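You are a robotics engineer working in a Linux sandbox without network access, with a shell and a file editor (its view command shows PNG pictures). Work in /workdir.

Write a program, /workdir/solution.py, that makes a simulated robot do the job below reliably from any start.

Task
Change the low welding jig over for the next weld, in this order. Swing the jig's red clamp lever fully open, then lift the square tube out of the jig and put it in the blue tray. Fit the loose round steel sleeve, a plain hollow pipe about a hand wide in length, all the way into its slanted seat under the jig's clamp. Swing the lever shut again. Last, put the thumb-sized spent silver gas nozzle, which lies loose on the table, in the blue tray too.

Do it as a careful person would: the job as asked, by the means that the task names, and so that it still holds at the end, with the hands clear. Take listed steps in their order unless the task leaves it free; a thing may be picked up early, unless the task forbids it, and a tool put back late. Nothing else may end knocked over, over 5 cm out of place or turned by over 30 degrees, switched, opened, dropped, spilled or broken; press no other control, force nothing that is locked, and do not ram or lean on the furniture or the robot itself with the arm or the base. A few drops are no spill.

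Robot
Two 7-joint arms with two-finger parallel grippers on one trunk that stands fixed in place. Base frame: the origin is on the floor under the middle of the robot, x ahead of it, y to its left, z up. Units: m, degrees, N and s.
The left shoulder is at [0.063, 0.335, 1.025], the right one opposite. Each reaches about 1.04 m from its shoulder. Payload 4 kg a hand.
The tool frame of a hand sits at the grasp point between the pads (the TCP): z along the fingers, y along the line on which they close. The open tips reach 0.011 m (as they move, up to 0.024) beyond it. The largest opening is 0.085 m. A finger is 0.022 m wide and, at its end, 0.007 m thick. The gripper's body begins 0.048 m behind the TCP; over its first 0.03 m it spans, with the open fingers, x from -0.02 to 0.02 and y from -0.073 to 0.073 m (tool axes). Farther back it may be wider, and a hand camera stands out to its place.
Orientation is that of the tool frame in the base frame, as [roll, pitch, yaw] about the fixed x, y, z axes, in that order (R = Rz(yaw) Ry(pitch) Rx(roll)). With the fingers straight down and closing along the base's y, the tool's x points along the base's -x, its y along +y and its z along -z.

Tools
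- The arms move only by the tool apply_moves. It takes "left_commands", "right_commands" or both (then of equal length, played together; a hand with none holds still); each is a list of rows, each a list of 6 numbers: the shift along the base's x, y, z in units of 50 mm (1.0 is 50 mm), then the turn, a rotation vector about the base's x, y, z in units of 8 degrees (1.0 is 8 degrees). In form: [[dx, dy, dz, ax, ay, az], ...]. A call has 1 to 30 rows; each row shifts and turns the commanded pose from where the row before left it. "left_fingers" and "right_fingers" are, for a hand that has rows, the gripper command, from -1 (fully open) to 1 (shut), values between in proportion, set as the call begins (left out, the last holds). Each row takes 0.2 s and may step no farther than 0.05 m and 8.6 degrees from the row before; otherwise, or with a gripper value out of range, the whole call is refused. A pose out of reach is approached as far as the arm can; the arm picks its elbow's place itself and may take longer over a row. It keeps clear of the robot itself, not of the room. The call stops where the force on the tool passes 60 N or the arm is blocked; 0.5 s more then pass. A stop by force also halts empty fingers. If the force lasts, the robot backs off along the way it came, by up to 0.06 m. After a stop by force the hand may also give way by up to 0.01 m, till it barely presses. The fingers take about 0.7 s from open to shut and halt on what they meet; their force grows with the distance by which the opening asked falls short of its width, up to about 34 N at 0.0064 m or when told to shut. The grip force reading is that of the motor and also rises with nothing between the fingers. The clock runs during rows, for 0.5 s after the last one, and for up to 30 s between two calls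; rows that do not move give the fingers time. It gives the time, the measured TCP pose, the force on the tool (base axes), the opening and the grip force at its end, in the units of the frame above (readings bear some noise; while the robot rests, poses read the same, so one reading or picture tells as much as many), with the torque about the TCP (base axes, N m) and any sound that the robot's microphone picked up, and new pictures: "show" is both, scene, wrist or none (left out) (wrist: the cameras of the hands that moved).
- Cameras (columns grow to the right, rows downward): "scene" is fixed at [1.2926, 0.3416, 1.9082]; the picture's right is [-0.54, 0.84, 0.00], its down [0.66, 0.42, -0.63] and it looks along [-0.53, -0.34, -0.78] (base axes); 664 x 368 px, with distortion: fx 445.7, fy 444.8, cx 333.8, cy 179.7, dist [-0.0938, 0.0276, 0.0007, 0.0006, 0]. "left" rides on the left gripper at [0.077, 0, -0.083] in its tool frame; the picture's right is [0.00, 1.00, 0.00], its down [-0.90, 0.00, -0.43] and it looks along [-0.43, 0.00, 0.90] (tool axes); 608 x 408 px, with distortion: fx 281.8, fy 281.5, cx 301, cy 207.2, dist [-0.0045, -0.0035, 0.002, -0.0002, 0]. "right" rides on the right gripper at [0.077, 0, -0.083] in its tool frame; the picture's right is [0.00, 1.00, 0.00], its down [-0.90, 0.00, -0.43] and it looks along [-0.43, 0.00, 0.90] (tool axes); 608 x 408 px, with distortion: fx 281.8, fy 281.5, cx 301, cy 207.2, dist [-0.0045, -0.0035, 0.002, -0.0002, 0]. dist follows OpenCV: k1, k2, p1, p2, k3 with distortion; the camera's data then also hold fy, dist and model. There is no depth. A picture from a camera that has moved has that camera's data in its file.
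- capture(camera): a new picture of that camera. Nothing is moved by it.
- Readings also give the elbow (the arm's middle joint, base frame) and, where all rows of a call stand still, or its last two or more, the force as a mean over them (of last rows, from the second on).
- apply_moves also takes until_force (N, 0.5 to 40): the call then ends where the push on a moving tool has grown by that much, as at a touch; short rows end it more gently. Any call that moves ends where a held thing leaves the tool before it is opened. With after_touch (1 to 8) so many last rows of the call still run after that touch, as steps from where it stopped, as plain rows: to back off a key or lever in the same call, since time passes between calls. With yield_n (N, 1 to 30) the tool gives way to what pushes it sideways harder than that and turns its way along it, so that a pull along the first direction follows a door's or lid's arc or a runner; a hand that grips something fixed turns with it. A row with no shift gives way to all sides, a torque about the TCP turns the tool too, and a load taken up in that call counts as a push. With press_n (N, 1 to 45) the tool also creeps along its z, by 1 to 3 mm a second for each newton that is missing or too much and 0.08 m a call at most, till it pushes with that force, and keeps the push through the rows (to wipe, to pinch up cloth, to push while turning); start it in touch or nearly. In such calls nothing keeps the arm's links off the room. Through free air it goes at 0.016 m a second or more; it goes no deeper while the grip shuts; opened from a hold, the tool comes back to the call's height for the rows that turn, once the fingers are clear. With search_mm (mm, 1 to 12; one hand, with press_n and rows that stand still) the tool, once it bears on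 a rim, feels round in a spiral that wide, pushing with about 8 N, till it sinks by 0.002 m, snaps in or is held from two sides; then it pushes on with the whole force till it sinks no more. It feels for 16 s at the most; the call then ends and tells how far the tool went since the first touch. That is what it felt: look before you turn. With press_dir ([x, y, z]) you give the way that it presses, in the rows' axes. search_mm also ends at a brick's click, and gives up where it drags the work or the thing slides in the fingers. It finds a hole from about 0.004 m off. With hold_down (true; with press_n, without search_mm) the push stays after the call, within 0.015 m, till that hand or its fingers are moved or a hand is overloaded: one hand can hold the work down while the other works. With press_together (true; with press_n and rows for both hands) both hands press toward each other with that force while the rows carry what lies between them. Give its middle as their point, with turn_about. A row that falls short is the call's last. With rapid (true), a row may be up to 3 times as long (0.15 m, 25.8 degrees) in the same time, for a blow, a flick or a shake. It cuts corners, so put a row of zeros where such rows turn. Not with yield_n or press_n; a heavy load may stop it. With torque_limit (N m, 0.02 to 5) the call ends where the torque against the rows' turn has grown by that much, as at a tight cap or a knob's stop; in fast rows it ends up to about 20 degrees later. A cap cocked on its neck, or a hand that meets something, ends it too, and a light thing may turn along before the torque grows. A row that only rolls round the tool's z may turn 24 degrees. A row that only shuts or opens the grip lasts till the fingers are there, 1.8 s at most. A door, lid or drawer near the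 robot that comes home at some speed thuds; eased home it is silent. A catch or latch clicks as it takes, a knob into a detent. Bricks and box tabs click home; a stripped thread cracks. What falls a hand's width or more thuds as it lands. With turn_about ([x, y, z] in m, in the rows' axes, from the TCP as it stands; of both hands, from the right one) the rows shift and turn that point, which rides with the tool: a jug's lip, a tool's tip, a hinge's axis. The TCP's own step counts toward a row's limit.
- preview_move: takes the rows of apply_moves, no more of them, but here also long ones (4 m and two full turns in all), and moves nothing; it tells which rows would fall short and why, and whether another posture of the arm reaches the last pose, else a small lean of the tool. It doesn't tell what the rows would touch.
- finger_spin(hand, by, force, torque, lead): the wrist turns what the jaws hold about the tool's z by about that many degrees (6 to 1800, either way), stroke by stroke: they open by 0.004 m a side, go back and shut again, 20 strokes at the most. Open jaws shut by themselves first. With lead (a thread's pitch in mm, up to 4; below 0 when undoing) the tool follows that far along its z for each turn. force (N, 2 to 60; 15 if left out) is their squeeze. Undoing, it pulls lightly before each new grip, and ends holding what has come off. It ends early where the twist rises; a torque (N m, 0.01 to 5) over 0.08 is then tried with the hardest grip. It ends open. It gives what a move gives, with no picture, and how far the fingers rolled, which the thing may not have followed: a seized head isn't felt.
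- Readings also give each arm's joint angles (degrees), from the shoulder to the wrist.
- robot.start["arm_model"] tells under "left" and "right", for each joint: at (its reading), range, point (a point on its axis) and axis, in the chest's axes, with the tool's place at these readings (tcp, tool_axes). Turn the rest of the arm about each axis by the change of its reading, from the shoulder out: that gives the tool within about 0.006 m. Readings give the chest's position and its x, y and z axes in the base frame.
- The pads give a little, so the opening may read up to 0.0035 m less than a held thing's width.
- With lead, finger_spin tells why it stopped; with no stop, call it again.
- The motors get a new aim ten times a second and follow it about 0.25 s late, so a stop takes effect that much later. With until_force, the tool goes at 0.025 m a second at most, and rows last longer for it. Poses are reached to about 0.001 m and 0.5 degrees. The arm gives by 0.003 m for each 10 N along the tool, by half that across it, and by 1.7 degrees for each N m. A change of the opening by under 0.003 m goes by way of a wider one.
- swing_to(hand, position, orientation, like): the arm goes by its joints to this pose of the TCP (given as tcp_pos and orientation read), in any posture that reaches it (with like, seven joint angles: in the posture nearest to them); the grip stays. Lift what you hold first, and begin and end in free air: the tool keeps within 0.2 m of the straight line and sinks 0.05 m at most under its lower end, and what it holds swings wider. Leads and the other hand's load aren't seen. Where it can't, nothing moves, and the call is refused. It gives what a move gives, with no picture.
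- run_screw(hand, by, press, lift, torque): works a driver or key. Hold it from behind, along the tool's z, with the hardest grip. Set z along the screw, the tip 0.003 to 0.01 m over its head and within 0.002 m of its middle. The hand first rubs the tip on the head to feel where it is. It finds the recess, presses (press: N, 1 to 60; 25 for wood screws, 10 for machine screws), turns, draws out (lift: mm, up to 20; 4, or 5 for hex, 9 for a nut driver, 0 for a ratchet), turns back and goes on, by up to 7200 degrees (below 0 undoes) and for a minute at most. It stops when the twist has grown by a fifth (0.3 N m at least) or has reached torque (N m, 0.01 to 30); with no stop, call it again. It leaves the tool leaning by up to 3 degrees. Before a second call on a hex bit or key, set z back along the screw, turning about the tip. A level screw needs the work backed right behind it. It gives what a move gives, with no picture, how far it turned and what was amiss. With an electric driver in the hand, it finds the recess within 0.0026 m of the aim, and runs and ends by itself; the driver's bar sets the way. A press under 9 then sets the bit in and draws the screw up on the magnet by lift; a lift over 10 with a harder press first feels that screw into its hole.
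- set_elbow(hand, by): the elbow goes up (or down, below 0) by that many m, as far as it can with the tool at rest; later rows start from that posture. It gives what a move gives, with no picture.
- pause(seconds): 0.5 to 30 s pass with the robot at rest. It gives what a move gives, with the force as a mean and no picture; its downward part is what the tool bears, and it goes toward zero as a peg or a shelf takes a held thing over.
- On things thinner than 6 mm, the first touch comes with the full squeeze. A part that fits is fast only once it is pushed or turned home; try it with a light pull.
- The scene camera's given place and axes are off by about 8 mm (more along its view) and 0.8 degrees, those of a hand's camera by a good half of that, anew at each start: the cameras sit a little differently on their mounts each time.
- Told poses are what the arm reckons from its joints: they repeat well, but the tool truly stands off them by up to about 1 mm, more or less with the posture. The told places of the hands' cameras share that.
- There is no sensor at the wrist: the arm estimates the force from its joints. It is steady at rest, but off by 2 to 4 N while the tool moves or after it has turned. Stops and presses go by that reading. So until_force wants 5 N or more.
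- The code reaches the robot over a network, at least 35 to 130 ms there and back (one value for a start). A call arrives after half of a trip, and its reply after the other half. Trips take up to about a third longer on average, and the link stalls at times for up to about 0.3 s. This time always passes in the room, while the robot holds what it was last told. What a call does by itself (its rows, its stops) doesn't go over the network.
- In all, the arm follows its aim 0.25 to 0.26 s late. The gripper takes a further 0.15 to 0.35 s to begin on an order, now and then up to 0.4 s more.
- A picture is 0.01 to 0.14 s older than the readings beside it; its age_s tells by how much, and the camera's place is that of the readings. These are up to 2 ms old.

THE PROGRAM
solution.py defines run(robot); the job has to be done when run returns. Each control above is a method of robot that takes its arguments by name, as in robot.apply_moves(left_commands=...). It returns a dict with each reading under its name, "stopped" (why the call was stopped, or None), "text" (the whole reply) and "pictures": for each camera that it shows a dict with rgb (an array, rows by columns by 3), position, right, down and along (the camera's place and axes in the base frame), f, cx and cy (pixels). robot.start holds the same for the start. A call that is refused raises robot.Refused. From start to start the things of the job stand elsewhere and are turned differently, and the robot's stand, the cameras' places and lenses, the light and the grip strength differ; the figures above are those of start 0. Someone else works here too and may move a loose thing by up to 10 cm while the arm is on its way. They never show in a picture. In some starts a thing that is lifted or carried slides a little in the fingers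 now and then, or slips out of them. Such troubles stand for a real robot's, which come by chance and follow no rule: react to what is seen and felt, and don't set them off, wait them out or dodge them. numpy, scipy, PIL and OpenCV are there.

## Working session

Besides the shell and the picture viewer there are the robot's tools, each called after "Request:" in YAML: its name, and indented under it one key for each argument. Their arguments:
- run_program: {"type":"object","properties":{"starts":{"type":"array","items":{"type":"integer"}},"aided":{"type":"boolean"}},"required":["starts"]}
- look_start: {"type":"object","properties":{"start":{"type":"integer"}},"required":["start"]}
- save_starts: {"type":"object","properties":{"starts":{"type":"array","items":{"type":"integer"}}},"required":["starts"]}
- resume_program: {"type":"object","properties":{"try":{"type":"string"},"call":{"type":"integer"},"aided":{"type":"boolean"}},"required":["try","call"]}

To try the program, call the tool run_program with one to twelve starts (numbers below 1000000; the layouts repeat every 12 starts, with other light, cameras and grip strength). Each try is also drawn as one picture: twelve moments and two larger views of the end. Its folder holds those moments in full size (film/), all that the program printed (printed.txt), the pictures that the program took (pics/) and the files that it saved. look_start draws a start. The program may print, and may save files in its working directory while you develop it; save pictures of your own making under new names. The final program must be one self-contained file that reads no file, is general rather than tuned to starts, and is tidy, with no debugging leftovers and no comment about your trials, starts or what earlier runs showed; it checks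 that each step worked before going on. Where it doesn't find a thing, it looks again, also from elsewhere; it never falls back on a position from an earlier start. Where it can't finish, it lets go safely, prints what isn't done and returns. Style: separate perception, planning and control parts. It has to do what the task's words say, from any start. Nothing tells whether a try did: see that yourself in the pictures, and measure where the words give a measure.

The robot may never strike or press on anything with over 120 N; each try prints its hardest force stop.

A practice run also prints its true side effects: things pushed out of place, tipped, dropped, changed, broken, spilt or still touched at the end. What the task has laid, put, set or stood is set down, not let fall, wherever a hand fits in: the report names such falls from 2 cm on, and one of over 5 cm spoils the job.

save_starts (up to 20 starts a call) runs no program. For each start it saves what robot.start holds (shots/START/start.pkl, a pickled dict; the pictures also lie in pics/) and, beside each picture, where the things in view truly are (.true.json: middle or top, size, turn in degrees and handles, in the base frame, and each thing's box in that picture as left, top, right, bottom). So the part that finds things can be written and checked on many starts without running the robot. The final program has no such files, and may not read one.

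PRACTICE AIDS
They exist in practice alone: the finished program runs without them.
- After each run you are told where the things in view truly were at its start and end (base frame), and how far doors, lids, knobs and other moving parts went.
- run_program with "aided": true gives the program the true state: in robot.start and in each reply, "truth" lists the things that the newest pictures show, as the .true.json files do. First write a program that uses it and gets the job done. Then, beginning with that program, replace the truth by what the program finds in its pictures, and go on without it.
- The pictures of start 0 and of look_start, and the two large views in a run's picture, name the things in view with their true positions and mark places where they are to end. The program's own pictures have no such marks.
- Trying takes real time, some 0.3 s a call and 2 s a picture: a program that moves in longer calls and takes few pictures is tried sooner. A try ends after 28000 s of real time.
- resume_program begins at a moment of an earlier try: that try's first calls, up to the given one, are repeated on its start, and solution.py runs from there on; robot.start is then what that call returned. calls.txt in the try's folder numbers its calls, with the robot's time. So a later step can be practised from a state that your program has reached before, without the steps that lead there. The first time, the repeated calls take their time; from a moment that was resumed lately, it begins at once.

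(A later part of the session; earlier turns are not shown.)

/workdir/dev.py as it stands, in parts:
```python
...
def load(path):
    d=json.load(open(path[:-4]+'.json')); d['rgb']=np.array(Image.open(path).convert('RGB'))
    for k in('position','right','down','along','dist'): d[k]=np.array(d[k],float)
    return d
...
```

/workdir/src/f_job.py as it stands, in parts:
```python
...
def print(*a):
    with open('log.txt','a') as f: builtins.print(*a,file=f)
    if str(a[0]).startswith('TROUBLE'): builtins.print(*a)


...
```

```bash
cd /workdir; cat dev.py fitmodel.py fake.py sim.py shots.py mont.py; ls runs runs/005_start6; cat runs/005_start6/log.txt | cut -c1-330 | tail -30; tail -20 runs/005_start6/calls.txt | cut -c1-300
```

```text
import numpy as np, json, glob, cv2, pickle
from PIL import Image
from scipy.spatial.transform import Rotation as Rot
from scipy.optimize import least_squares
from mont import mont
np.set_printoptions(precision=4,suppress=True,linewidth=160)
def load(path):
    d=json.load(open(path[:-4]+'.json')); d['rgb']=np.array(Image.open(path).convert('RGB'))
    for k in('position','right','down','along','dist'): d[k]=np.array(d[k],float)
    return d
class Cam:
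    def __init__(s,d,he=np.zeros(6)):
        R=np.c_[d['right'],d['down'],d['along']]; U,_,V=np.linalg.svd(R); R=U@V
        s.p=d['position']+R@he[:3]; s.R=R@Rot.from_rotvec(he[3:]).as_matrix()
        s.K=np.array([[d['f'],0,d['cx']],[0,d['fy'],d['cy']],[0,0,1]]); s.dist=d['dist']; s.rgb=d['rgb']
    def proj(s,P):
        Q=(np.asarray(P,float)-s.p)@s.R; x=Q[...,0]/Q[...,2]; y=Q[...,1]/Q[...,2]
        k1,k2,p1,p2,k3=s.dist; r=x*x+y*y; g=1+r*(k1+r*(k2+r*k3))
        xd=x*g+2*p1*x*y+p2*(r+2*x*x); yd=y*g+p1*(r+2*y*y)+2*p2*x*y
        return np.stack([s.K[0,0]*xd+s.K[0,2],s.K[1,1]*yd+s.K[1,2]],-1)
    def ray(s,uv):
        n=cv2.undistortPoints(np.asarray(uv,float).reshape(-1,1,2),s.K,s.dist).reshape(-1,2)
        d=np.c_[n,np.ones(len(n))]@s.R.T
        return d/np.linalg.norm(d,axis=1,keepdims=True)
def tri(cams,uvs):
    A=np.zeros((3,3));b=np.zeros(3)
    for c,uv in zip(cams,uvs):
        d=c.ray(uv)[0]; M=np.eye(3)-np.outer(d,d); A+=M; b+=M@c.p
    return np.linalg.solve(A,b)
def sift_he(ds,verbose=True):
    sift=cv2.SIFT_create(contrastThreshold=0.015)
    F=[]
    for d in ds:
        g=cv2.cvtColor(d['rgb'],cv2.COLOR_RGB2GRAY)
        k,de=sift.detectAndCompute(g,None); F.append((np.array([p.pt for p in k])-0.25,de))
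    M=[]
    for i in range(len(ds)):
        for j in range(i):
            m=[a for a,b in cv2.BFMatcher().knnMatch(F[i][1],F[j][1],k=2) if a.distance<0.8*b.distance]
            a=F[i][0][[x.queryIdx for x in m]];b=F[j][0][[x.trainIdx for x in m]]
            k=np.linalg.norm(a-b,axis=1)>4
            if k.sum(): M.append((i,j,a[k],b[k]))
    def res(he):
        C=[Cam(d,he) for d in ds]; out=[]
        for i,j,a,b in M:
            da=C[i].ray(a);db=C[j].ray(b);t=C[j].p-C[i].p
            na=np.cross(t,da);nb=np.cross(t,db)
            out.append((na*db).sum(1)/np.sqrt((na**2).sum(1)+(nb**2).sum(1))*282)
        return np.concatenate(out)
    he=np.zeros(6)
    for sc in(4,2,1,0.5,0.3):
        r=least_squares(res,he,loss='cauchy',f_scale=sc,x_scale=0.005); he=r.x
    e=res(he)
    if verbose: print('he',he[:3]*1000,np.degrees(he[3:]),len(e),(abs(e)<0.6).sum(),np.sqrt(np.diag(np.linalg.inv(r.jac.T@r.jac)))*0.3*1000)
    return he
def ortho(c,o,ex,ey,w,h,res=0.0002,gamma=0.65,grid=0.01,labels=(0,0)):
    u=np.arange(0,w,res);v=np.arange(0,h,res)
    P=np.array(o)+u[None,:,None]*np.array(ex)+v[:,None,None]*np.array(ey)
    uv=c.proj(P).astype('float32')
    im=cv2.remap(c.rgb,uv[...,0],uv[...,1],cv2.INTER_CUBIC)
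    im=(255*(im/255.)**gamma).astype('uint8'); ov=im.copy()
    for k in np.arange(0,w,grid):
        cv2.line(ov,(int(round(k/res)),0),(int(round(k/res)),len(v)),(0,255,255),1)
    for k in np.arange(0,h,grid):
        cv2.line(ov,(0,int(round(k/res))),(len(u),int(round(k/res))),(0,255,255),1)
    im=cv2.addWeighted(im,0.8,ov,0.2,0)
    for k in np.arange(0,w,grid*2): cv2.putText(im,'%d'%round((labels[0]+k*sum(ex))*1000),(int(k/res)+1,12),0,0.4,(255,255,0))
    for k in np.arange(0,h,grid*2): cv2.putText(im,'%d'%round((labels[1]+k*sum(ey))*1000),(0,int(k/res)-1),0,0.4,(255,255,0))
    return im
from dev import *
from scipy import ndimage as ndi
P0=dict(bw=41,by0=-32,by1=328,bz=727,
 sw=33,sy1=52.5,sz1=768,sy0=11,sz0=804,sb=-22,
 pw=28,py0=-22,py1=1,pz=869,
 ci=21,co=29,cs0=12,cs1=39,ch=9,
 lw=15,ly0=49,lz0=773,ly1=69.6,ly2=76,lz=797,
 aw=33,ay0=99.3,ay1=144.5,az=797,gi=21.5,go=31.5,gy0=122.6,gy1=141.8,gz=805,
 dw=33,dy0=235,dy1=302,hi=21.5,ho=31.5,hy0=237,hy1=299,hz=812,
 ew=16,ey0=314,ey1=324,ez=826,
 ki=10,ko=12.3,ky0=-22,ky1=15,ky2=9,ky3=-14,kz=906,
 tw=20,tz0=797,tz1=837,ty0=56,ty1=90,ty2=311)
def prism(x0,x1,poly):
    poly=np.array(poly,float); n=len(poly)
    V=np.r_[np.c_[np.full(n,x0),poly],np.c_[np.full(n,x1),poly]]/1000
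    E=[(i,(i+1)%n) for i in range(n)]+[(n+i,n+(i+1)%n) for i in range(n)]+[(i,i+n) for i in range(n)]
    return V,E
def rect(y0,y1,z0,z1): return [(y0,z0),(y1,z0),(y1,z1),(y0,z1)]
def model(p,tube):
    globals().update(p)
    S=[prism(-bw,bw,rect(by0,by1,705,bz)),
       prism(-sw,sw,[(sb,bz),(sy1,bz),(sy1,sz1),(sy0,sz0),(sb,sz0)]),
       prism(-pw,pw,rect(py0,py1,sz0,pz)),
       prism(-lw,lw,[(ly0,bz),(ly2,bz),(ly2,lz),(ly1,lz),(ly0,lz0)]),
       prism(-aw,aw,rect(ay0,ay1,bz,az)),prism(-dw,dw,rect(dy0,dy1,bz,az)),prism(-ew,ew,rect(ey0,ey1,bz,ez))]
    o=np.array([sy1,sz1]);t=np.array([sy0-sy1,sz0-sz1]);t=t/np.linalg.norm(t);n=np.array([t[1],-t[0]])
    for s in(-1,1):
        S+=[prism(s*ci,s*co,[o+t*cs0,o+t*cs1,o+t*cs1+n*ch,o+t*cs0+n*ch]),prism(s*gi,s*go,rect(gy0,gy1,az,gz)),prism(s*hi,s*ho,rect(hy0,hy1,az,hz)),
            prism(s*ki,s*ko,[(ky0,pz),(ky1,pz),(ky2,kz),(ky3,kz)])]
    if tube: S.append(prism(-tw,tw,[(ty0,tz0),(ty2,tz0),(ty2,tz1),(ty1,tz1)]))
    return S
def edges(S): return np.array([[V[i],V[j]] for V,E in S for i,j in E])
def hidden(S,eye,P):
    from scipy.spatial import ConvexHull
    h=np.zeros(len(P),bool); d=eye-P
    for V,E in S:
        q=ConvexHull(V).equations; a=P@q[:,:3].T+q[:,3]+0.0002; b=d@q[:,:3].T
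        t=-a/np.where(abs(b)<1e-12,1e-12,b)
        lo=np.where(b<0,t,0).max(1).clip(0); hi=np.where(b>=0,t,1).min(1)
        h|=lo<hi
    return h
def fingermask(w):
    m=np.zeros((408,608),np.uint8)
    k=(0.085-w)*1500
    L=np.array([(0,345),(60,335),(100,335),(178,255),(210,255),(214,300),(190,408),(0,408)])+[[0,0],[k,0],[k,0],[k,0],[k,0],[k,0],[k*1.5,0],[0,0]]
    cv2.fillPoly(m,[L.astype(int)],1); cv2.fillPoly(m,[(L*[-1,1]+[608,0]).astype(int)],1); m[392:]=1
    return cv2.dilate(m,np.ones((15,15)))>0
def samples(S,c,J,mask):
    E=edges(S); ei=[];fr=[]
    uv=c.proj(E+J); L=np.linalg.norm(uv[:,0]-uv[:,1],axis=1)
    if len(S)>15: L[-12:]=0
    for i,l in enumerate(L):
        n=int(min(l,600)/9)
        if n<1: continue
        ei+=[i]*n; fr+=list((np.arange(n)+.5)/n)
    ei=np.array(ei);fr=np.array(fr)
    P=E[ei,0]+fr[:,None]*(E[ei,1]-E[ei,0]); u=c.proj(P+J)
    ok=~hidden(S,c.p-J,P)&(u[:,0]>8)&(u[:,0]<600)&(u[:,1]>8)&(u[:,1]<400)&((P+J-c.p)@c.R[:,2]>0.55*np.linalg.norm(P+J-c.p,axis=1))
    ui=np.clip(u.astype(int),0,[607,407]); ok&=~mask[ui[:,1],ui[:,0]]
    ei,fr,P,u=ei[ok],fr[ok],P[ok],u[ok]
    t=c.proj(P+J+0.001*(E[ei,1]-E[ei,0]))-u; t/=np.linalg.norm(t,axis=1,keepdims=True)
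    return ei,fr,u,t
def measure(rgb,u,t,rng):
    g=np.sqrt(rgb.astype('float32')/255+0.01)
    n=t@[[0,1],[-1,0]]; s=np.arange(-rng-3,rng+3.1,0.5); a=np.arange(-4,4.1,1)
    q=(u[:,None,None]+s[None,:,None,None]*n[:,None,None]+a[None,None,:,None]*t[:,None,None]).astype('float32')
    v=cv2.remap(g,q[...,0].reshape(len(u),-1),q[...,1].reshape(len(u),-1),cv2.INTER_LINEAR,borderMode=cv2.BORDER_REPLICATE).reshape(len(u),len(s),len(a),3).mean(2)
    e=(ndi.gaussian_filter1d(v,1.0,axis=1,order=1)**2).sum(2)
    e=np.sqrt(ndi.gaussian_filter1d(e,2.0,axis=1))
    k=(e*np.exp(-0.5*(s/rng)**2))[:,6:-6].argmax(1)+6; i=np.arange(len(u))
    a_,b_,c_=e[i,k-1],e[i,k],e[i,k+1]; ok=(b_>=a_)&(b_>=c_)&(b_>0.008)
    off=s[k]+0.5*np.clip(0.5*(a_-c_)/(a_-2*b_+c_-1e-9),-.5,.5)
    return u+off[:,None]*n,n,ok,b_
def draw(c,u,t,s=3):
    im=cv2.resize((255*(c.rgb/255.)**0.65).astype('uint8'),None,fx=s,fy=s,interpolation=cv2.INTER_CUBIC)
    for a,b in zip(u,t):
        cv2.line(im,tuple((((a-2*b)+.5)*s*16-8).astype(int)),tuple((((a+2*b)+.5)*s*16-8).astype(int)),(0,255,0),1,cv2.LINE_AA,4)
    return im
def dataset():
    D=[]
    for f in sorted(glob.glob('runs/002_start1/pics/*left.png'))[1:]: D.append((0,load(f),True,0.085))
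    for f in sorted(glob.glob('runs/003_start4/pics/*left.png'))[-5:]: D.append((1,load(f),False,0.065))
    return D
if __name__=='__main__':
    D=dataset()
    Js=[np.array([0.736,-0.072,0]),np.array([0.836,-0.072,0])]
    he0=np.r_[np.load('he002.npy'),np.load('he003.npy')]
    names=list(P0); x0=np.r_[[P0[k] for k in names],he0*1000,np.zeros(2)].astype(float); x=x0.copy(); N=len(names)
    sig=np.r_[[0.05 if k in('tw','tz0','tz1','az') else 2 for k in names],[3]*3,[8]*3,[3]*3,[8]*3,0.3,0.3]
    def unpack(x): return dict(zip(names,x[:N])),x[N:N+12].reshape(2,6)/1000,[J+np.r_[x[-2:],0]/1000 for J in Js]
    for rng in(5,5,4,4,3,3,2,2,2,1.5,1.5):
        p,he,JJ=unpack(x); M=[]
        for r,d,tube,w in D:
            c=Cam(d,he[r]); ei,fr,u,t=samples(model(p,tube),c,JJ[r],fingermask(w)); m,n,ok,_=measure(d['rgb'],u,t,rng)
            M.append((ei[ok],fr[ok],m[ok],n[ok]))
        def res(x):
            p,he,JJ=unpack(x); EE={k:edges(model(p,k)) for k in(True,False)}; out=[(x-x0)/sig*0.7]
            for (r,d,tube,w),(ei,fr,m,n) in zip(D,M):
                E=EE[tube]; P=E[ei,0]+fr[:,None]*(E[ei,1]-E[ei,0])
                e=((Cam(d,he[r]).proj(P+JJ[r])-m)*n).sum(1); s=rng*0.3
                out.append(np.sign(e)*s*np.sqrt(np.log1p((e/s)**2)))
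            return np.concatenate(out)
        r=least_squares(res,x,max_nfev=8); x=r.x; print(rng,len(r.fun),np.median(abs(r.fun)))
    p,he,JJ=unpack(x); print({k:round(float(v),1) for k,v in p.items()}); print(he*1000,he0*1000,JJ)
    pickle.dump((p,he,JJ),open('model.pkl','wb'))
    ims=[]
    for r,d,tube,w in D:
        c=Cam(d,he[r]); ei,fr,u,t=samples(model(p,tube),c,JJ[r],fingermask(w)); ims.append(draw(c,u,t))
    mont([ims[4][150:1000,300:1824],ims[9][100:950,200:1724]],'viz/m.png',1)
    mont([ims[12][300:1000,400:1824],ims[10][50:1050,300:1724]],'viz/m2.png',1)
# kinematic stand-in for the robot: checks that plans exist
from sim import *
from scipy.spatial.transform import Rotation
import pickle as pk
g=src(*'abdef')
class Fake:
    class Refused(Exception): pass
    def __init__(s,n):
        s.start=start(n); s.start['truth']=list(truth(n).values()); s.r=dict(s.start); s.r['text']=''
        s.arm={h:g['Arm'](s.start,h) for h in('left','right')}
    def set(s,h,q):
        T=s.arm[h].tool_at(q); s.r=dict(s.r)
        s.r[h+'_joint angles']=np.degrees(q).tolist(); s.r[h+'_tcp_pos']=np.round(T[:3,3],4).tolist(); s.r[h+'_orientation']=np.round(Rotation.from_matrix(T[:3,:3]).as_euler('xyz',degrees=True),2).tolist()
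        return s.r
    def swing_to(s,hand,position,orientation,like): return s.set(hand,np.radians(like))
    def capture(s,camera): return dict(truth=s.start['truth'],pictures={camera:None})
    def apply_moves(s,**k):
        for h in('left','right'):
            if h+'_commands' in k:
                q=np.radians(s.r[h+'_joint angles'])[None]; T=s.arm[h].tool_at(q[0])
                for r in k[h+'_commands']:
                    T=g['stepped'](T,np.array(r[:3])*0.05,np.radians(r[3:])*8); q,ok=s.arm[h].solve(q,T[None],3)
                    if not ok[0] or s.arm[h].slack(q).min()<0: print('FAKE: fell short')
                s.set(h,q[0])
                if h+'_fingers' in k: s.r[h+'_gripper_width']=max(0.03,(1-k[h+'_fingers'])/2*0.085)
        return s.r
g['Job'].log=lambda *a:None
import builtins
for n in map(int,sys.argv[1:]):
    t=time.time(); print('=====',n); g['run'](Fake(n)); print('time',time.time()-t)
import pickle,json,glob,sys,time
import numpy as np
np.set_printoptions(precision=4,suppress=True,linewidth=170)
def src(*parts):
    g={'__name__':'__main__'}
    for f in sorted(glob.glob('/workdir/src/[a-z]_*.py')):
        if f.split('/')[-1][0] in parts: exec(compile(open(f).read(),f,'exec'),g)
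    return g
def start(s): return pickle.load(open(f'/workdir/shots/{s}/start.pkl','rb'))
def truth(s):
    T={}
    for c in ['scene','left','right']:
        for t in json.load(open(f'/workdir/shots/{s}/pics/000_{c}.true.json'))['things']: T.setdefault(t['name'],t)
    return T
import pickle,sys,cv2,numpy as np
from mont import mont
def show(run,sel=None,cols=5,scale=0.55,out='viz/m.png'):
    S=pickle.load(open(f'{run}/shots.pkl','rb')); ims=[]
    for i,s in enumerate(S):
        if sel and not any(s['tag'].startswith(k) or k==str(i) for k in sel): continue
        im=s['pic']['rgb'].copy(); cv2.putText(im,f"{i} {s['tag']}",(4,24),0,0.8,(255,255,0),2); ims.append(im)
    mont(ims,out,cols,scale)
if __name__=='__main__': show(sys.argv[1],sys.argv[4:],int(sys.argv[2]),float(sys.argv[3]))
import sys
from PIL import Image
def mont(files,out,cols=2,scale=1.0):
    ims=[Image.open(f).convert('RGB') if isinstance(f,str) else Image.fromarray(f) for f in files]
    if scale!=1: ims=[i.resize((int(i.width*scale),int(i.height*scale)),Image.BICUBIC) for i in ims]
    W=max(i.width for i in ims);H=max(i.height for i in ims)
    rows=(len(ims)+cols-1)//cols
    M=Image.new('RGB',(W*cols,H*rows))
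    for j,i in enumerate(ims): M.paste(i,((j%cols)*W,(j//cols)*H))
    M.save(out)
if __name__=='__main__':
    mont(sys.argv[4:],sys.argv[1],int(sys.argv[2]),float(sys.argv[3]))
runs:
002_start1
003_start4
004_start0
005_start1
005_start2
005_start3
005_start5
005_start6
005_start7

runs/005_start6:
calls.txt
film
film.png
log.txt
pics
printed.txt
shots.pkl
solution.py
front l t 166.2 [0.7166, -0.051, 0.8836] [120.2, -40.9, 48.7] F [-0.4, 0.7, -3.5] T [0.2, -0.51, -0.16] w 0.0364 q [23, 55, -21, 99, -27, -48, -15]  
   truth round sleeve [0.716, -0.069, 0.864] 129.0 41
over l t 168.1 [0.8364, -0.0543, 0.8851] [120.4, -41.1, 48.1] F [-0.5, 0.9, -3.6] T [-0.04, -0.72, -0.05] w 0.0364 q [20, 62, -17, 76, -26, -29, -10]  
   truth round sleeve [0.836, -0.072, 0.865] 129.0 41
   rel [ 0.2 -3.6 16.4] F [ 0.4  4.6 -0.9] T [-0.1  -0.13 -0.73]
True
floor l t 176.1 [0.8367, -0.0897, 0.8437] [120.3, -41.1, 48.3] F [0.8, 0.1, 0.9] T [0.15, 0.11, 0.04] w 0.0364 q [24, 68, -15, 70, -29, -31, -10] stopped in row 12 (left hand): the force on the tool changed by as much as was asked; the  
   rel [ 0.7 -3.4  0.5] F [ 0.8 -0.5  0.7] T [0.15 0.06 0.1 ]
   truth round sleeve [0.836, -0.108, 0.824] 129.0 41
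True
ledge l t 178.9 [0.8359, -0.0869, 0.8419] [119.6, -40.7, 48.6] F [-0.5, -3.2, 0.3] T [0.04, -0.1, 0.38] w 0.0364 q [24, 68, -16, 71, -27, -32, -11] stopped in row 11 (left hand): the force on the tool changed by as much as was asked; the  
   rel [-0.1 -0.1  0.9] F [-0.5 -2.6 -1.9] T [ 0.04 -0.32  0.22]
   truth round sleeve [0.835, -0.105, 0.823] 129.0 41
   rel [-0.2 -0.2  0.9] F [-2.2  0.8 -3.2] T [-0.06 -0.59  0.02]
plan 92 500 0.34 0.0 1 [ 48.  75.   2.  88. -39. -76.   9.]
begun l t 187.9 [0.7043, -0.0883, 0.8382] [-24.7, -89.4, -165.4] F [-1.6, -0.2, -1.8] T [0.1, -0.4, 0.0] w 0.0848 q [48, 75, 2, 88, -39, -76, 9]  
plan 108 500 0.72 0.0 2 [-52. -11.  15. 110. -51.  93. 104.]
begun l t 200.6 [0.3506, 0.405, 1.2096] [-179.9, -55.3, -34.8] F [-1.6, 0.2, -3.1] T [-0.1, -0.34, 0.02] w 0.0848 q [-52, -11, 14, 110, -51, 93, 104]  
plan 16 93 0.73 0.0 2 [ 14.  58.  -2. 115. -15. -83. -52.]
TROUBLE swing_to was refused: it found no way there; nothing moved
trouble l t 205.4 [0.3509, 0.4052, 1.2093] [179.9, -55.3, -34.7] F [-0.9, 1.0, -2.2] T [-0.13, -0.15, -0.05] w 0.0848 q [-52, -11, 14, 110, -51, 93, 104]  
trouble r t 205.4 [0.5049, -0.2509, 1.2784] [-85.8, -74.2, -44.1] F [4.6, 10.1, 0.6] T [-0.04, -0.16, -0.51] w 0.0501 q [-33, 4, 0, 119, 85, -85, -72]  
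plan 16 95 0.58 0.0 2 [ 14.  58.  -2. 115. -15. -83. -52.]
TROUBLE swing_to was refused: it found no way there; nothing moved
trouble l t 207.9 [0.3503, 0.4055, 1.269] [179.9, -55.3, -34.7] F [-1.0, 0.5, -2.0] T [-0.06, -0.21, -0.03] w 0.0848 q [-51, -12, 14, 100, -52, 99, 94]  
trouble r t 207.9 [0.5048, -0.2509, 1.2785] [-85.8, -74.3, -44.1] F [3.9, 9.9, 0.4] T [0.07, -0.13, -0.62] w 0.0501 q [-33, 4, 0, 119, 85, -85, -72]  
plan 16 95 0.58 0.0 2 [ 14.  58.  -2. 115. -15. -83. -52.]
TROUBLE swing_to was refused: it found no way there; nothing moved
trouble l t 211.1 [0.3503, 0.4049, 1.329] [179.9, -55.3, -34.7] F [-0.6, 0.2, -1.0] T [0.1, 0.03, 0.0] w 0.0848 q [-50, -11, 15, 88, -54, 105, 85]  
trouble r t 211.1 [0.5048, -0.251, 1.2785] [-85.8, -74.3, -44.1] F [3.7, 9.8, 0.7] T [0.13, -0.24, -0.67] w 0.0501 q [-33, 4, 0, 119, 85, -85, -72]  
105 187.9 s swing_to
106 188.0 s capture
107 192.0 s swing_to
108 194.9 s swing_to
109 197.8 s swing_to
110 200.6 s swing_to
111 202.4 s apply_moves
112 205.4 s swing_to
113 205.5 s capture
114 205.6 s capture
115 207.0 s apply_moves
116 207.9 s apply_moves
117 208.5 s capture
118 208.6 s capture
119 210.2 s apply_moves
120 211.1 s apply_moves
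121 211.7 s capture
122 211.8 s capture
123 213.2 s apply_moves
124 214.2 s apply_moves
```

```bash
cd /workdir; cat runs/005_start6/printed.txt; for r in runs/005_start*; do echo == $r; grep -E "^(begun|plan)" $r/log.txt | sed -E 's/T \[[^]]*\]//' | cut -c1-170; done | head -150
```

```text
TROUBLE swing_to was refused: it found no way there; nothing moved
TROUBLE swing_to was refused: it found no way there; nothing moved
TROUBLE swing_to was refused: it found no way there; nothing moved
== runs/005_start1
plan 108 500 0.34 0.0 1 [-65. -10.   4. 110. -53.  96. 106.]
begun r t 7.3 [0.3503, -0.4064, 1.2101] [179.8, -55.4, 35.1] F [0.8, 1.1, 1.4]  w 0.0853 q [-60, -10, 8, 110, -52, 95, 105]  
plan 108 500 0.32 0.0 1 [-58. -10.  10. 110. -52.  94. 105.]
begun l t 11.1 [0.3506, 0.4059, 1.2098] [179.8, -55.8, -34.9] F [3.7, -10.1, -1.2]  w 0.0853 q [-57, -10, 11, 110, -52, 94, 105]  
plan 104 500 0.67 0.0 1 [ 79.  34.  62.  99. -17.  23. -20.]
begun l t 20.1 [0.6185, 0.0478, 1.0306] [-179.9, -45.5, -0.1] F [4.0, -9.4, -2.0]  w 0.0853 q [80, 34, 62, 98, -17, 23, -20]  
plan 96 500 1.1 0.6 1 [ 76.  63.  17. 120. -72. -72.  -6.]
begun l t 26.6 [0.5277, 0.0296, 0.8863] [-179.2, -85.5, 3.9] F [2.4, -8.0, -0.2]  w 0.0853 q [76, 63, 17, 120, -72, -72, -6]  
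plan 101 500 0.67 0.0 2 [-55.  75. -73. 103. -11.  15.  95.]
begun l t 35.4 [0.6455, 0.2051, 0.9377] [-179.2, -70.5, -60.9] F [2.0, -9.0, 1.5]  w 0.0853 q [-55, 76, -74, 103, -6, 15, 90]  
plan 105 500 0.3 0.0 1 [-31.  35. -57.  99.   3.  27.  99.]
begun l t 38.3 [0.605, 0.1178, 1.0111] [-142.3, -20.8, -120.1] F [1.9, -4.6, -0.8]  w 0.0853 q [-32, 35, -58, 99, 5, 27, 98]  
plan 108 500 0.39 0.0 1 [-52. -11.  15. 110. -51.  93. 104.]
begun l t 43.4 [0.3501, 0.4058, 1.2096] [-179.3, -55.6, -35.4] F [3.1, -8.5, -0.2]  w 0.0853 q [-53, -11, 14, 111, -52, 93, 105]  
plan 103 500 0.65 0.0 2 [ 76.  34.  53.  93. -18.  23. -15.]
begun r t 53.7 [0.6199, 0.0277, 1.0304] [-179.8, -45.5, 9.7] F [-0.1, -1.2, 0.1]  w 0.0853 q [76, 34, 52, 93, -16, 23, -16]  
plan 95 384 0.48 0.0 1 [ 70.  62.   8. 119. -61. -80.  -3.]
begun r t 60.6 [0.5278, 0.0296, 0.8868] [-176.9, -85.4, 1.7] F [-0.1, 0.4, 1.3]  w 0.0853 q [70, 62, 8, 119, -61, -79, -4]  
plan 16 60 0.39 0.0 1 [ 53.  54.  15. 119. -45. -76.  -3.]
begun r t 63.8 [0.6525, -0.0718, 0.9631] [-60.7, -89.9, -119.2] F [0.6, 0.4, 1.1]  w 0.0505 q [53, 54, 15, 119, -44, -76, -4]  
plan 108 500 0.78 0.0 2 [  7. -24.  51. 111. -37.  74.  85.]
begun r t 90.4 [0.3505, -0.406, 1.2095] [-179.6, -55.6, 34.8] F [0.2, 1.2, 1.2]  w 0.0853 q [9, -25, 52, 111, -36, 74, 85]  
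plan 104 500 0.52 0.0 1 [-13. -39. -46. 121. -31.  53.   7.]
begun l t 96.3 [0.2363, 0.0512, 1.0852] [179.9, -35.5, -30.0] F [5.5, -10.5, 0.2]  w 0.0853 q [-12, -38, -46, 122, -30, 52, 6]  
plan 96 96 2.31 1.0 1 [  4.  61.  -9.  34. -12.  82.  84.]
begun l t 104.2 [0.7362, 0.1529, 0.91] [-179.9, -20.2, -89.8] F [2.9, -8.3, 0.4]  w 0.0663 q [3, 61, -11, 35, -11, 81, 83]  
plan 105 500 1.45 0.6 1 [-53. -26. -22. 133. -33.  60.  66.]
begun l t 129.5 [0.3026, 0.3117, 1.0185] [-179.9, -23.5, -19.8] F [2.4, -1.6, 0.0]  w 0.0853 q [-54, -27, -23, 133, -33, 61, 66]  
plan 95 500 0.52 0.0 1 [ -1.  63. -31. 117.   9. -60.  29.]
begun l t 138.3 [0.6516, 0.0217, 0.8383] [179.7, -70.3, -34.7] F [0.2, -0.1, 0.7]  w 0.0853 q [0, 63, -31, 117, 9, -60, 28]  
plan 98 500 0.37 0.0 1 [ 80.  27.  24. 105. -16.  10.   2.]
begun l t 143.7 [0.381, -0.2041, 0.9609] [-179.9, -40.8, -50.2] F [2.0, -0.2, 0.2]  w 0.0853 q [80, 27, 24, 105, -18, 10, 4]  
plan 100 500 1.04 0.6 1 [ 40.  37.  -5. 128.  31. -44.  -6.]
begun l t 147.4 [0.3934, -0.1486, 0.8974] [-179.8, -58.7, -70.2] F [-0.7, 0.4, 0.6]  w 0.0853 q [38, 37, -7, 128, 30, -43, -4]  
plan 576 348 0.89 0.07 1 [ 53.  51.  -3. 122.   4. -52.   2.]
begun l t 152.3 [0.4, -0.2052, 0.8259] [179.5, -60.1, -59.7] F [-0.8, 0.5, 0.6]  w 0.0704 q [52, 51, -4, 122, 4, -52, 3]  
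plan 92 500 0.24 0.0 1 [ 50.  73.   3. 115. -39. -95.  -8.]
begun l t 187.1 [0.6038, 0.0122, 0.8395] [4.4, -89.5, 165.5] F [-1.9, 4.1, -2.1]  w 0.0853 q [50, 73, 4, 116, -39, -95, -8]  
plan 108 500 0.79 0.0 2 [-52. -11.  15. 110. -51.  93. 104.]
begun l t 200.6 [0.35, 0.4057, 1.2095] [-179.9, -55.5, -35.1] F [-1.0, 1.7, -0.5]  w 0.0853 q [-50, -11, 16, 110, -51, 93, 104]  
plan 16 72 0.89 0.0 2 [ 39.  58.   4. 124. -36. -89. -59.]
begun r t 215.9 [0.6518, -0.1262, 0.9347] [-90.0, -34.9, -89.9] F [2.1, 0.5, 3.2]  w 0.0499 q [38, 58, 4, 124, -36, -89, -58]  
plan 108 500 0.71 0.0 2 [  7. -24.  51. 111. -37.  74.  85.]
begun r t 240.3 [0.3503, -0.4062, 1.2098] [179.9, -55.8, 35.0] F [0.0, 1.5, 1.1]  w 0.0853 q [8, -25, 51, 111, -37, 74, 85]  
plan 105 500 0.39 0.0 1 [ 26.  22.  13. 117. -16.   6.  10.]
begun l t 246.9 [0.5871, 0.197, 0.9271] [180.0, -35.4, -9.9] F [1.0, 1.5, -1.2]  w 0.0853 q [26, 22, 13, 117, -16, 6, 10]  
plan 105 500 0.91 0.0 2 [-64.  71. -63. 131.   4. -21.  76.]
begun l t 253.3 [0.5526, 0.2736, 0.8532] [179.7, -60.4, -39.6] F [-0.5, -0.5, -1.7]  w 0.0853 q [-63, 70, -62, 132, 8, -21, 72]  
plan 756 66 3.87 1.91 2 [-16.  43. -26. 111.  -8.   3.  24.]
begun l t 259.8 [0.6101, 0.2201, 0.8119] [168.5, -29.4, -13.3] F [2.1, -0.2, -2.7]  w 0.0453 q [-15, 43, -25, 111, -17, 3, 34]  
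plan 105 500 1.47 0.6 1 [-22. -23.  -6. 133. -21.  52.  46.]
begun l t 285.6 [0.3025, 0.3119, 1.0181] [-179.9, -23.5, -20.2] F [1.3, 1.0, -3.1]  w 0.0853 q [-21, -23, -6, 134, -20, 52, 46]  
== runs/005_start2
plan 108 500 0.36 0.0 1 [-16. -16.  40. 111. -46.  84.  96.]
begun r t 6.2 [0.3504, -0.4056, 1.2098] [-179.8, -55.9, 35.0] F [1.5, -2.0, 2.5]  w 0.0851 q [-14, -16, 42, 111, -46, 84, 96]  
plan 108 500 0.32 0.0 1 [-41. -12.  23. 111. -50.  91. 102.]
begun l t 9.9 [0.3507, 0.4059, 1.2094] [179.8, -55.5, -34.5] F [-1.1, -2.2, -7.6]  w 0.0851 q [-39, -12, 24, 111, -50, 90, 102]  
plan 104 500 0.58 0.0 1 [ 53.  47.  42.  64. -11.  36. -26.]
begun l t 18.5 [0.7683, -0.0026, 1.0305] [-179.7, -45.3, -0.2] F [-3.4, 0.4, -6.7]  w 0.0851 q [53, 47, 42, 63, -11, 37, -26]  
plan 96 500 0.46 0.0 1 [ 38.  62.   1. 113. -28. -81.   1.]
begun l t 26.3 [0.68, 0.0345, 0.8863] [-178.8, -85.5, -11.4] F [-2.8, -2.8, -3.4]  w 0.0851 q [39, 62, 2, 114, -28, -80, 1]  
plan 101 500 0.55 0.0 1 [ 10.  62.  35.  74.  70. -81. -57.]
begun l t 33.2 [0.7959, 0.1554, 0.9377] [-179.5, -70.7, -60.4] F [-2.7, -2.4, -2.5]  w 0.0851 q [8, 61, 32, 74, 71, -79, -56]  
plan 105 500 0.41 0.0 1 [ 33.  49.  52.  67. 100. -69. -40.]
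begun l t 35.9 [0.7549, 0.0683, 1.0118] [-142.1, -20.6, -120.5] F [-1.0, -2.2, -3.4]  w 0.0851 q [32, 48, 50, 67, 102, -68, -40]  
plan 108 500 0.53 0.0 1 [-33. -13.  29. 111. 131. -89. -79.]
begun l t 40.8 [0.3495, 0.4057, 1.21] [180.0, -55.6, -34.9] F [-3.8, -3.4, -4.1]  w 0.0851 q [-33, -13, 29, 111, 131, -89, -80]  
plan 103 495 0.46 0.0 2 [ 41.  40.  23.  71.  -3.  27. -16.]
begun r t 48.3 [0.77, -0.0224, 1.0299] [-179.9, -45.4, 9.9] F [0.2, -3.2, 2.6]  w 0.0851 q [40, 40, 23, 71, -3, 27, -16]  
plan 95 500 0.44 0.0 1 [ 45.  62.   4. 109. -39. -77.   3.]
begun r t 55.5 [0.6778, -0.02, 0.8868] [178.7, -85.4, 6.3] F [1.4, -0.9, 2.7]  w 0.0851 q [45, 62, 4, 109, -39, -76, 3]  
plan 16 75 0.33 0.0 1 [ 32.  58.  10.  99. -29. -65.   3.]
begun r t 59.0 [0.8017, -0.1222, 0.9636] [-121.0, -89.9, -59.1] F [0.7, -2.2, 1.9]  w 0.0506 q [32, 58, 11, 100, -29, -65, 3]  
plan 108 500 0.72 0.0 2 [-52. -11.  14. 110. -52.  93. 104.]
begun r t 88.7 [0.35, -0.4061, 1.2097] [-180.0, -55.4, 35.1] F [1.8, -1.7, 1.4]  w 0.0851 q [-52, -11, 14, 110, -51, 93, 104]  
plan 105 500 0.47 0.0 1 [ 48.  -2.   5. 112.  13.  36. -20.]
begun l t 97.6 [0.422, 0.0504, 1.0852] [179.9, -35.6, -30.1] F [-0.9, -0.7, -5.8]  w 0.0851 q [46, -2, 4, 112, 12, 35, -20]  
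plan 96 101 1.29 0.0 1 [  53.   83.   35.   88.  -47.  -57. -106.]
begun l t 106.0 [0.7885, 0.0683, 0.8172] [90.0, -0.2, 89.9] F [-1.6, -2.6, -4.0]  w 0.0666 q [52, 82, 33, 89, -46, -59, -104]  
plan 105 500 0.81 0.0 1 [ 16.  -6.  -3. 132.  -4.  18.   5.]
begun l t 133.7 [0.4284, 0.1997, 1.0066] [180.0, -35.4, -20.1] F [-2.1, -2.0, -2.3]  w 0.0851 q [16, -6, -3, 132, -4, 19, 5]  
plan 95 500 0.32 0.0 1 [ 11.  66. -17.  85.  17. -37.   7.]
begun l t 138.7 [0.8019, -0.0279, 0.8386] [-179.9, -70.7, -35.1] F [-2.7, -3.0, 0.3]  w 0.0851 q [11, 66, -17, 85, 17, -38, 8]  
plan 105 500 0.25 0.0 1 [  5.  26. -31. 110.  -3.   8.  24.]
begun l t 142.2 [0.5339, -0.0051, 0.9609] [179.9, -40.5, -50.1] F [0.9, -1.8, -1.6]  w 0.0851 q [4, 26, -32, 110, -2, 9, 24]  
plan 105 500 0.42 0.0 1 [-45.  85. -71. 118.   3.  -2.  91.]
begun l t 146.6 [0.5373, 0.0761, 0.8674] [-180.0, -70.4, -70.0] F [-1.7, -3.7, -0.8]  w 0.0851 q [-45, 84, -70, 118, 9, -2, 85]  
plan 576 379 0.81 0.0 1 [-20.  70. -55. 119.   7. -27.  61.]
begun l t 152.4 [0.5528, -0.0074, 0.8259] [179.6, -60.0, -59.5] F [-2.5, -2.5, -0.8]  w 0.0704 q [-19, 69, -54, 119, 10, -28, 57]  
plan 92 500 0.39 0.0 1 [ 28.  77. -17.  87. -21. -81.  21.]
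begun l t 184.6 [0.7545, -0.0377, 0.8392] [-16.1, -89.5, -173.8] F [1.5, 1.0, -2.3]  w 0.0848 q [29, 76, -16, 87, -22, -81, 21]  
plan 108 500 0.74 0.0 1 [-52. -11.  15. 110. -51.  93. 104.]
begun l t 196.2 [0.3503, 0.4053, 1.2092] [-179.9, -55.5, -35.0] F [1.2, -0.5, -1.7]  w 0.0848 q [-52, -11, 14, 110, -52, 93, 104]  
plan 16 81 0.84 0.0 2 [ 16.  60.  -5. 102. -19. -75. -45.]
begun r t 210.7 [0.8019, -0.1761, 0.9346] [-90.1, -35.0, -90.2] F [0.7, -2.5, 3.4]  w 0.0506 q [16, 60, -6, 102, -19, -75, -44]  
plan 108 500 0.68 0.0 2 [-52. -11.  14. 110. -52.  93. 104.]
begun r t 235.7 [0.3501, -0.406, 1.2098] [-179.8, -55.4, 34.7] F [0.9, -0.5, 2.2]  w 0.0851 q [-53, -11, 14, 110, -52, 93, 104]  
plan 105 500 0.41 0.0 1 [22. 38.  9. 86. -4. 21. -4.]
begun l t 243.0 [0.7375, 0.1476, 0.9273] [-179.9, -35.4, -10.1] F [-0.3, 2.1, -0.8]  w 0.0848 q [22, 38, 9, 85, -4, 21, -4]  
plan 105 500 0.39 0.0 1 [-24.  53. -23. 107.  61. -33. -11.]
begun l t 248.2 [0.7027, 0.2236, 0.8529] [179.6, -60.6, -39.4] F [0.5, 1.1, -2.3]  w 0.0848 q [-25, 53, -24, 107, 60, -32, -10]  
plan 756 429 1.12 0.1 2 [16. 61.  6. 49. -9. 55.  9.]
begun l t 257.3 [0.781, 0.1438, 0.8208] [179.9, -15.1, -19.0] F [1.2, 3.4, -2.9]  w 0.0448 q [16, 61, 6, 49, -8, 55, 9]  
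plan 105 500 0.61 0.0 1 [ 16.  -6.  -3. 132.  -4.  18.   5.]
begun l t 280.8 [0.4273, 0.1999, 1.0063] [-179.9, -35.8, -20.0] F [0.4, -2.6, -1.1]  w 0.0851 q [20, -6, 1, 132, -1, 18, 2]  
== runs/005_start3
plan 108 500 0.31 0.0 1 [-53. -11.  14. 110. -52.  93. 104.]
begun r t 7.2 [0.3505, -0.4059, 1.2094] [-179.8, -55.5, 34.7] F [-0.3, 0.7, 0.7]  w 0.0852 q [-52, -11, 15, 110, -52, 93, 104]  
plan 108 500 0.34 0.0 1 [-46. -11.  19. 111. -51.  92. 103.]
begun l t 11.1 [0.3502, 0.4065, 1.2094] [179.6, -55.5, -34.7] F [1.7, -3.5, -2.7]  w 0.0852 q [-43, -11, 22, 110, -50, 91, 103]  
plan 104 500 0.58 0.0 1 [ 53.  47.  42.  64. -11.  36. -26.]
begun l t 19.8 [0.7684, -0.0017, 1.0301] [-179.9, -45.4, -0.1] F [0.1, -4.0, -2.2]  w 0.0852 q [53, 47, 42, 64, -11, 36, -26]  
plan 96 500 0.46 0.0 1 [ 38.  62.   1. 113. -28. -80.   1.]
begun l t 27.6 [0.6801, 0.0343, 0.8867] [177.4, -85.2, -7.2] F [1.0, -4.4, -2.9]  w 0.0852 q [39, 62, 2, 113, -28, -80, 1]  
plan 101 500 0.56 0.0 1 [ 10.  62.  35.  74.  70. -81. -57.]
begun l t 34.7 [0.7955, 0.1546, 0.9382] [179.6, -70.6, -59.4] F [2.6, -4.8, -2.6]  w 0.0852 q [9, 61, 33, 74, 71, -79, -57]  
plan 105 500 0.41 0.0 1 [ 33.  49.  53.  67. 100. -69. -40.]
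begun l t 37.3 [0.7553, 0.0678, 1.012] [-142.0, -20.5, -120.5] F [-1.0, -3.2, -2.8]  w 0.0852 q [32, 48, 50, 67, 102, -68, -40]  
plan 108 500 0.53 0.0 1 [-33. -13.  29. 111. 131. -89. -79.]
begun l t 42.4 [0.3504, 0.4055, 1.2093] [-179.9, -55.6, -34.7] F [2.1, -5.1, -2.3]  w 0.0852 q [-32, -13, 29, 111, 131, -88, -80]  
plan 103 470 0.49 0.0 2 [ 41.  40.  23.  71.  -3.  27. -16.]
begun r t 51.3 [0.7704, -0.0222, 1.0304] [-180.0, -45.7, 10.1] F [1.2, 3.2, 2.5]  w 0.0852 q [41, 40, 23, 71, -3, 27, -16]  
plan 95 500 0.44 0.0 1 [ 45.  62.   4. 109. -39. -77.   3.]
begun r t 58.5 [0.6778, -0.02, 0.8868] [180.0, -85.6, 5.0] F [-0.4, 1.0, 0.9]  w 0.0852 q [45, 62, 4, 109, -39, -77, 3]  
plan 16 74 0.33 0.0 1 [ 32.  58.  10.  99. -29. -65.   3.]
begun r t 61.9 [0.8022, -0.1219, 0.9631] [-168.2, -90.0, -11.8] F [0.3, 0.9, 0.9]  w 0.0504 q [32, 58, 11, 99, -29, -65, 3]  
plan 108 500 0.72 0.0 2 [-52. -11.  15. 110. -51.  93. 104.]
begun r t 89.3 [0.3503, -0.4059, 1.2092] [179.6, -55.7, 35.4] F [-0.1, 0.1, 1.1]  w 0.0852 q [-51, -11, 15, 111, -52, 93, 104]  
plan 105 500 0.49 0.0 1 [ 55.  -5.   9. 115.  17.  37. -28.]
begun l t 98.3 [0.3958, 0.0507, 1.0853] [-179.9, -35.7, -30.1] F [1.5, -5.2, -2.7]  w 0.0852 q [52, -5, 5, 115, 17, 37, -28]  
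plan 96 173 1.66 0.0 1 [  53.   83.   35.   88.  -47.  -57. -106.]
begun l t 107.3 [0.7886, 0.0691, 0.817] [89.9, 0.1, 89.9] F [2.9, -3.9, -3.6]  w 0.0664 q [52, 82, 32, 88, -46, -59, -105]  
plan 105 500 0.97 0.6 1 [ 19.   2.   5. 115.  -4.  39.   8.]
begun l t 138.3 [0.4625, 0.2128, 1.0177] [179.8, -23.5, -19.8] F [0.4, -2.1, 0.5]  w 0.0852 q [16, 2, 2, 115, -4, 39, 8]  
plan 95 500 0.36 0.0 1 [  3.  69. -32.  85.  11. -35.  25.]
begun l t 144.1 [0.8014, -0.0279, 0.8393] [-179.3, -70.5, -35.7] F [1.7, -0.1, -0.3]  w 0.0852 q [4, 69, -31, 85, 12, -35, 24]  
plan 105 500 0.19 0.0 1 [ 54.  22.   3. 113.  -2.   5.   0.]
begun l t 147.6 [0.424, -0.124, 0.9603] [-179.9, -40.6, -50.1] F [2.3, -0.3, -1.2]  w 0.0852 q [55, 22, 4, 113, -5, 5, 3]  
plan 105 500 1.1 0.6 2 [-31.  85. -71. 116.   4.   0.  90.]
begun l t 154.5 [0.4684, -0.0341, 0.8671] [179.9, -70.5, -84.9] F [3.9, -0.4, -2.0]  w 0.0852 q [-31, 85, -71, 116, 25, 1, 69]  
plan 576 401 0.83 0.0 1 [ -6.  69. -54. 118.  11. -25.  57.]
begun l t 160.4 [0.4618, -0.1177, 0.8259] [-179.9, -59.8, -75.1] F [2.1, -0.7, -2.0]  w 0.0704 q [-5, 68, -53, 118, 12, -25, 56]  
plan 92 500 0.24 0.0 1 [ 28.  77. -17.  87. -21. -81.  21.]
begun l t 196.8 [0.7543, -0.038, 0.8394] [3.0, -89.5, 167.0] F [-3.3, 1.1, 0.9]  w 0.0852 q [29, 77, -16, 87, -22, -81, 21]  
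plan 108 500 0.74 0.0 1 [-52. -11.  15. 110. -51.  93. 104.]
begun l t 208.7 [0.3508, 0.4059, 1.2099] [-179.7, -55.3, -34.9] F [-3.6, -0.8, 1.5]  w 0.0852 q [-52, -11, 14, 110, -51, 93, 104]  
plan 16 81 0.84 0.0 2 [ 16.  60.  -5. 102. -19. -75. -45.]
begun r t 223.1 [0.802, -0.1763, 0.9346] [-90.3, -34.9, -89.7] F [0.0, 0.5, 2.1]  w 0.05 q [15, 60, -6, 102, -19, -75, -45]  
plan 108 500 0.68 0.0 2 [-52. -11.  15. 110. -51.  93. 104.]
```

View /workdir/runs/005_start6/film.png

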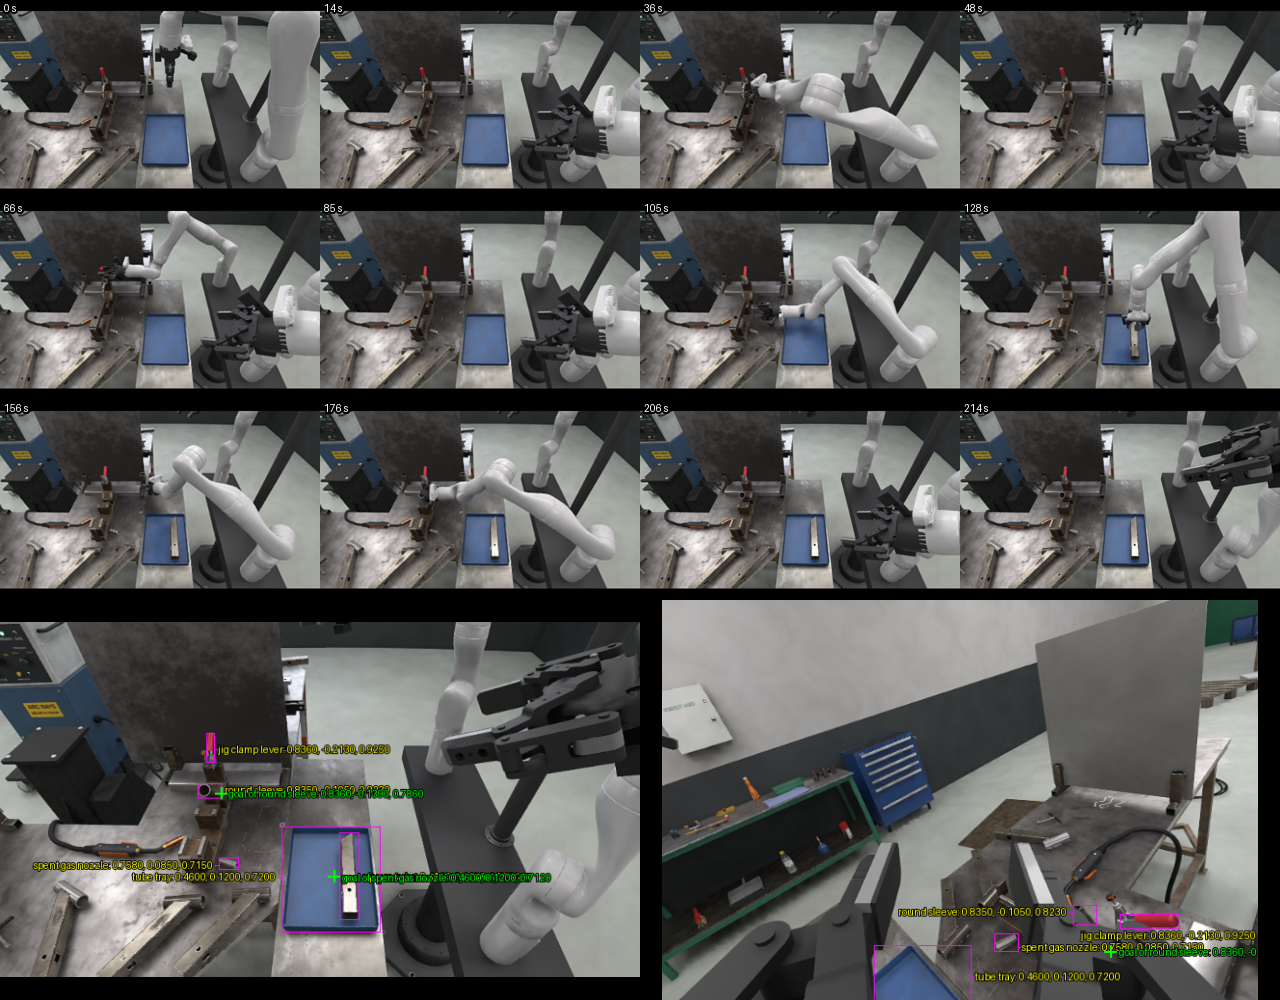

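```bash
cd /workdir; python3 - <<'E'
import pickle
S=pickle.load(open('runs/005_start1/shots.pkl','rb'))
print([(i,s['tag'],s['camera'][0]) for i,s in enumerate(S)])
print(S[3]['pic'].keys()); print(S[3]['truth'][:6])
E
python3 shots.py runs/005_start1 3 0.9 lookout sleeve nozzle "before sleeve" "at sleeve"
```

```text
[(0, 'start', 's'), (1, 'start', 'r'), (2, 'start', 'l'), (3, 'lookout', 'l'), (4, 'lookout', 'r'), (5, 'lookout', 's'), (6, 'jig', 'l'), (7, 'jig', 'l'), (8, 'jig', 'l'), (9, 'jig', 'l'), (10, 'jig', 'r'), (11, 'jig', 'r'), (12, 'lever before', 'r'), (13, 'lever after', 'r'), (14, 'side', 'l'), (15, 'before square tube', 'l'), (16, 'at square tube', 'l'), (17, 'lifted square tube', 'l'), (18, 'carried square tube', 'l'), (19, 'placed square tube', 'l'), (20, 'tray', 'l'), (21, 'seat', 'l'), (22, 'sleeve', 'l'), (23, 'sleeve', 'l'), (24, 'before sleeve', 'l'), (25, 'at sleeve', 'l'), (26, 'lifted sleeve', 'l'), (27, 'front', 'l'), (28, 'over', 'l'), (29, 'floor', 'l'), (30, 'ledge', 'l'), (31, 'released', 'l'), (32, 'seated', 'l'), (33, 'seated side', 'l'), (34, 'lever before', 'r'), (35, 'lever after', 'r'), (36, 'nozzle', 'l'), (37, 'nozzle', 'l'), (38, 'before gas nozzle', 'l'), (39, 'at gas nozzle', 'l'), (40, 'lifted gas nozzle', 'l'), (41, 'carried gas nozzle', 'l'), (42, 'placed gas nozzle', 'l'), (43, 'tray', 'l')]
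dict_keys(['position', 'right', 'down', 'along', 'f', 'cx', 'cy', 'fy', 'dist', 'model', 'age_s', 'rgb'])
[{'name': 'jig clamp lever', 'centre': [0.736, -0.072, 0.947], 'handles': [[0.736, -0.072, 0.955]], 'moves': 'turns', 'axis': [1.0, 0.0, 0.0], 'pivot': [0.736, -0.072, 0.897], 'now': -0.0, 'shut_open': [0.0, 55.0]}, {'name': 'square tube', 'centre': [0.736, 0.111, 0.817], 'size': [0.257, 0.04, 0.04], 'yaw': -90.0, 'tilt': 0, 'foot_top_z': [0.797, 0.837]}, {'name': 'tube tray', 'centre': [0.324, 0.304, 0.72], 'size': [0.32, 0.24, 0.03], 'yaw': -95.0, 'tilt': 0, 'foot_top_z': [0.705, 0.735]}, {'name': 'round sleeve', 'centre': [0.439, -0.273, 0.755], 'size': [0.037, 0.037, 0.1], 'yaw': -22.0, 'tilt': 0, 'foot_top_z': [0.705, 0.805]}, {'name': 'sleeve seat', 'top': [0.736, -0.039, 0.786], 'size': [0.041, 0.041], 'yaw': -90.0}, {'name': 'spent gas nozzle', 'centre': [0.658, 0.185, 0.715], 'size': [0.022, 0.022, 0.056], 'yaw': -109.0, 'tilt': 90, 'foot_top_z': [0.701, 0.73]}]
```

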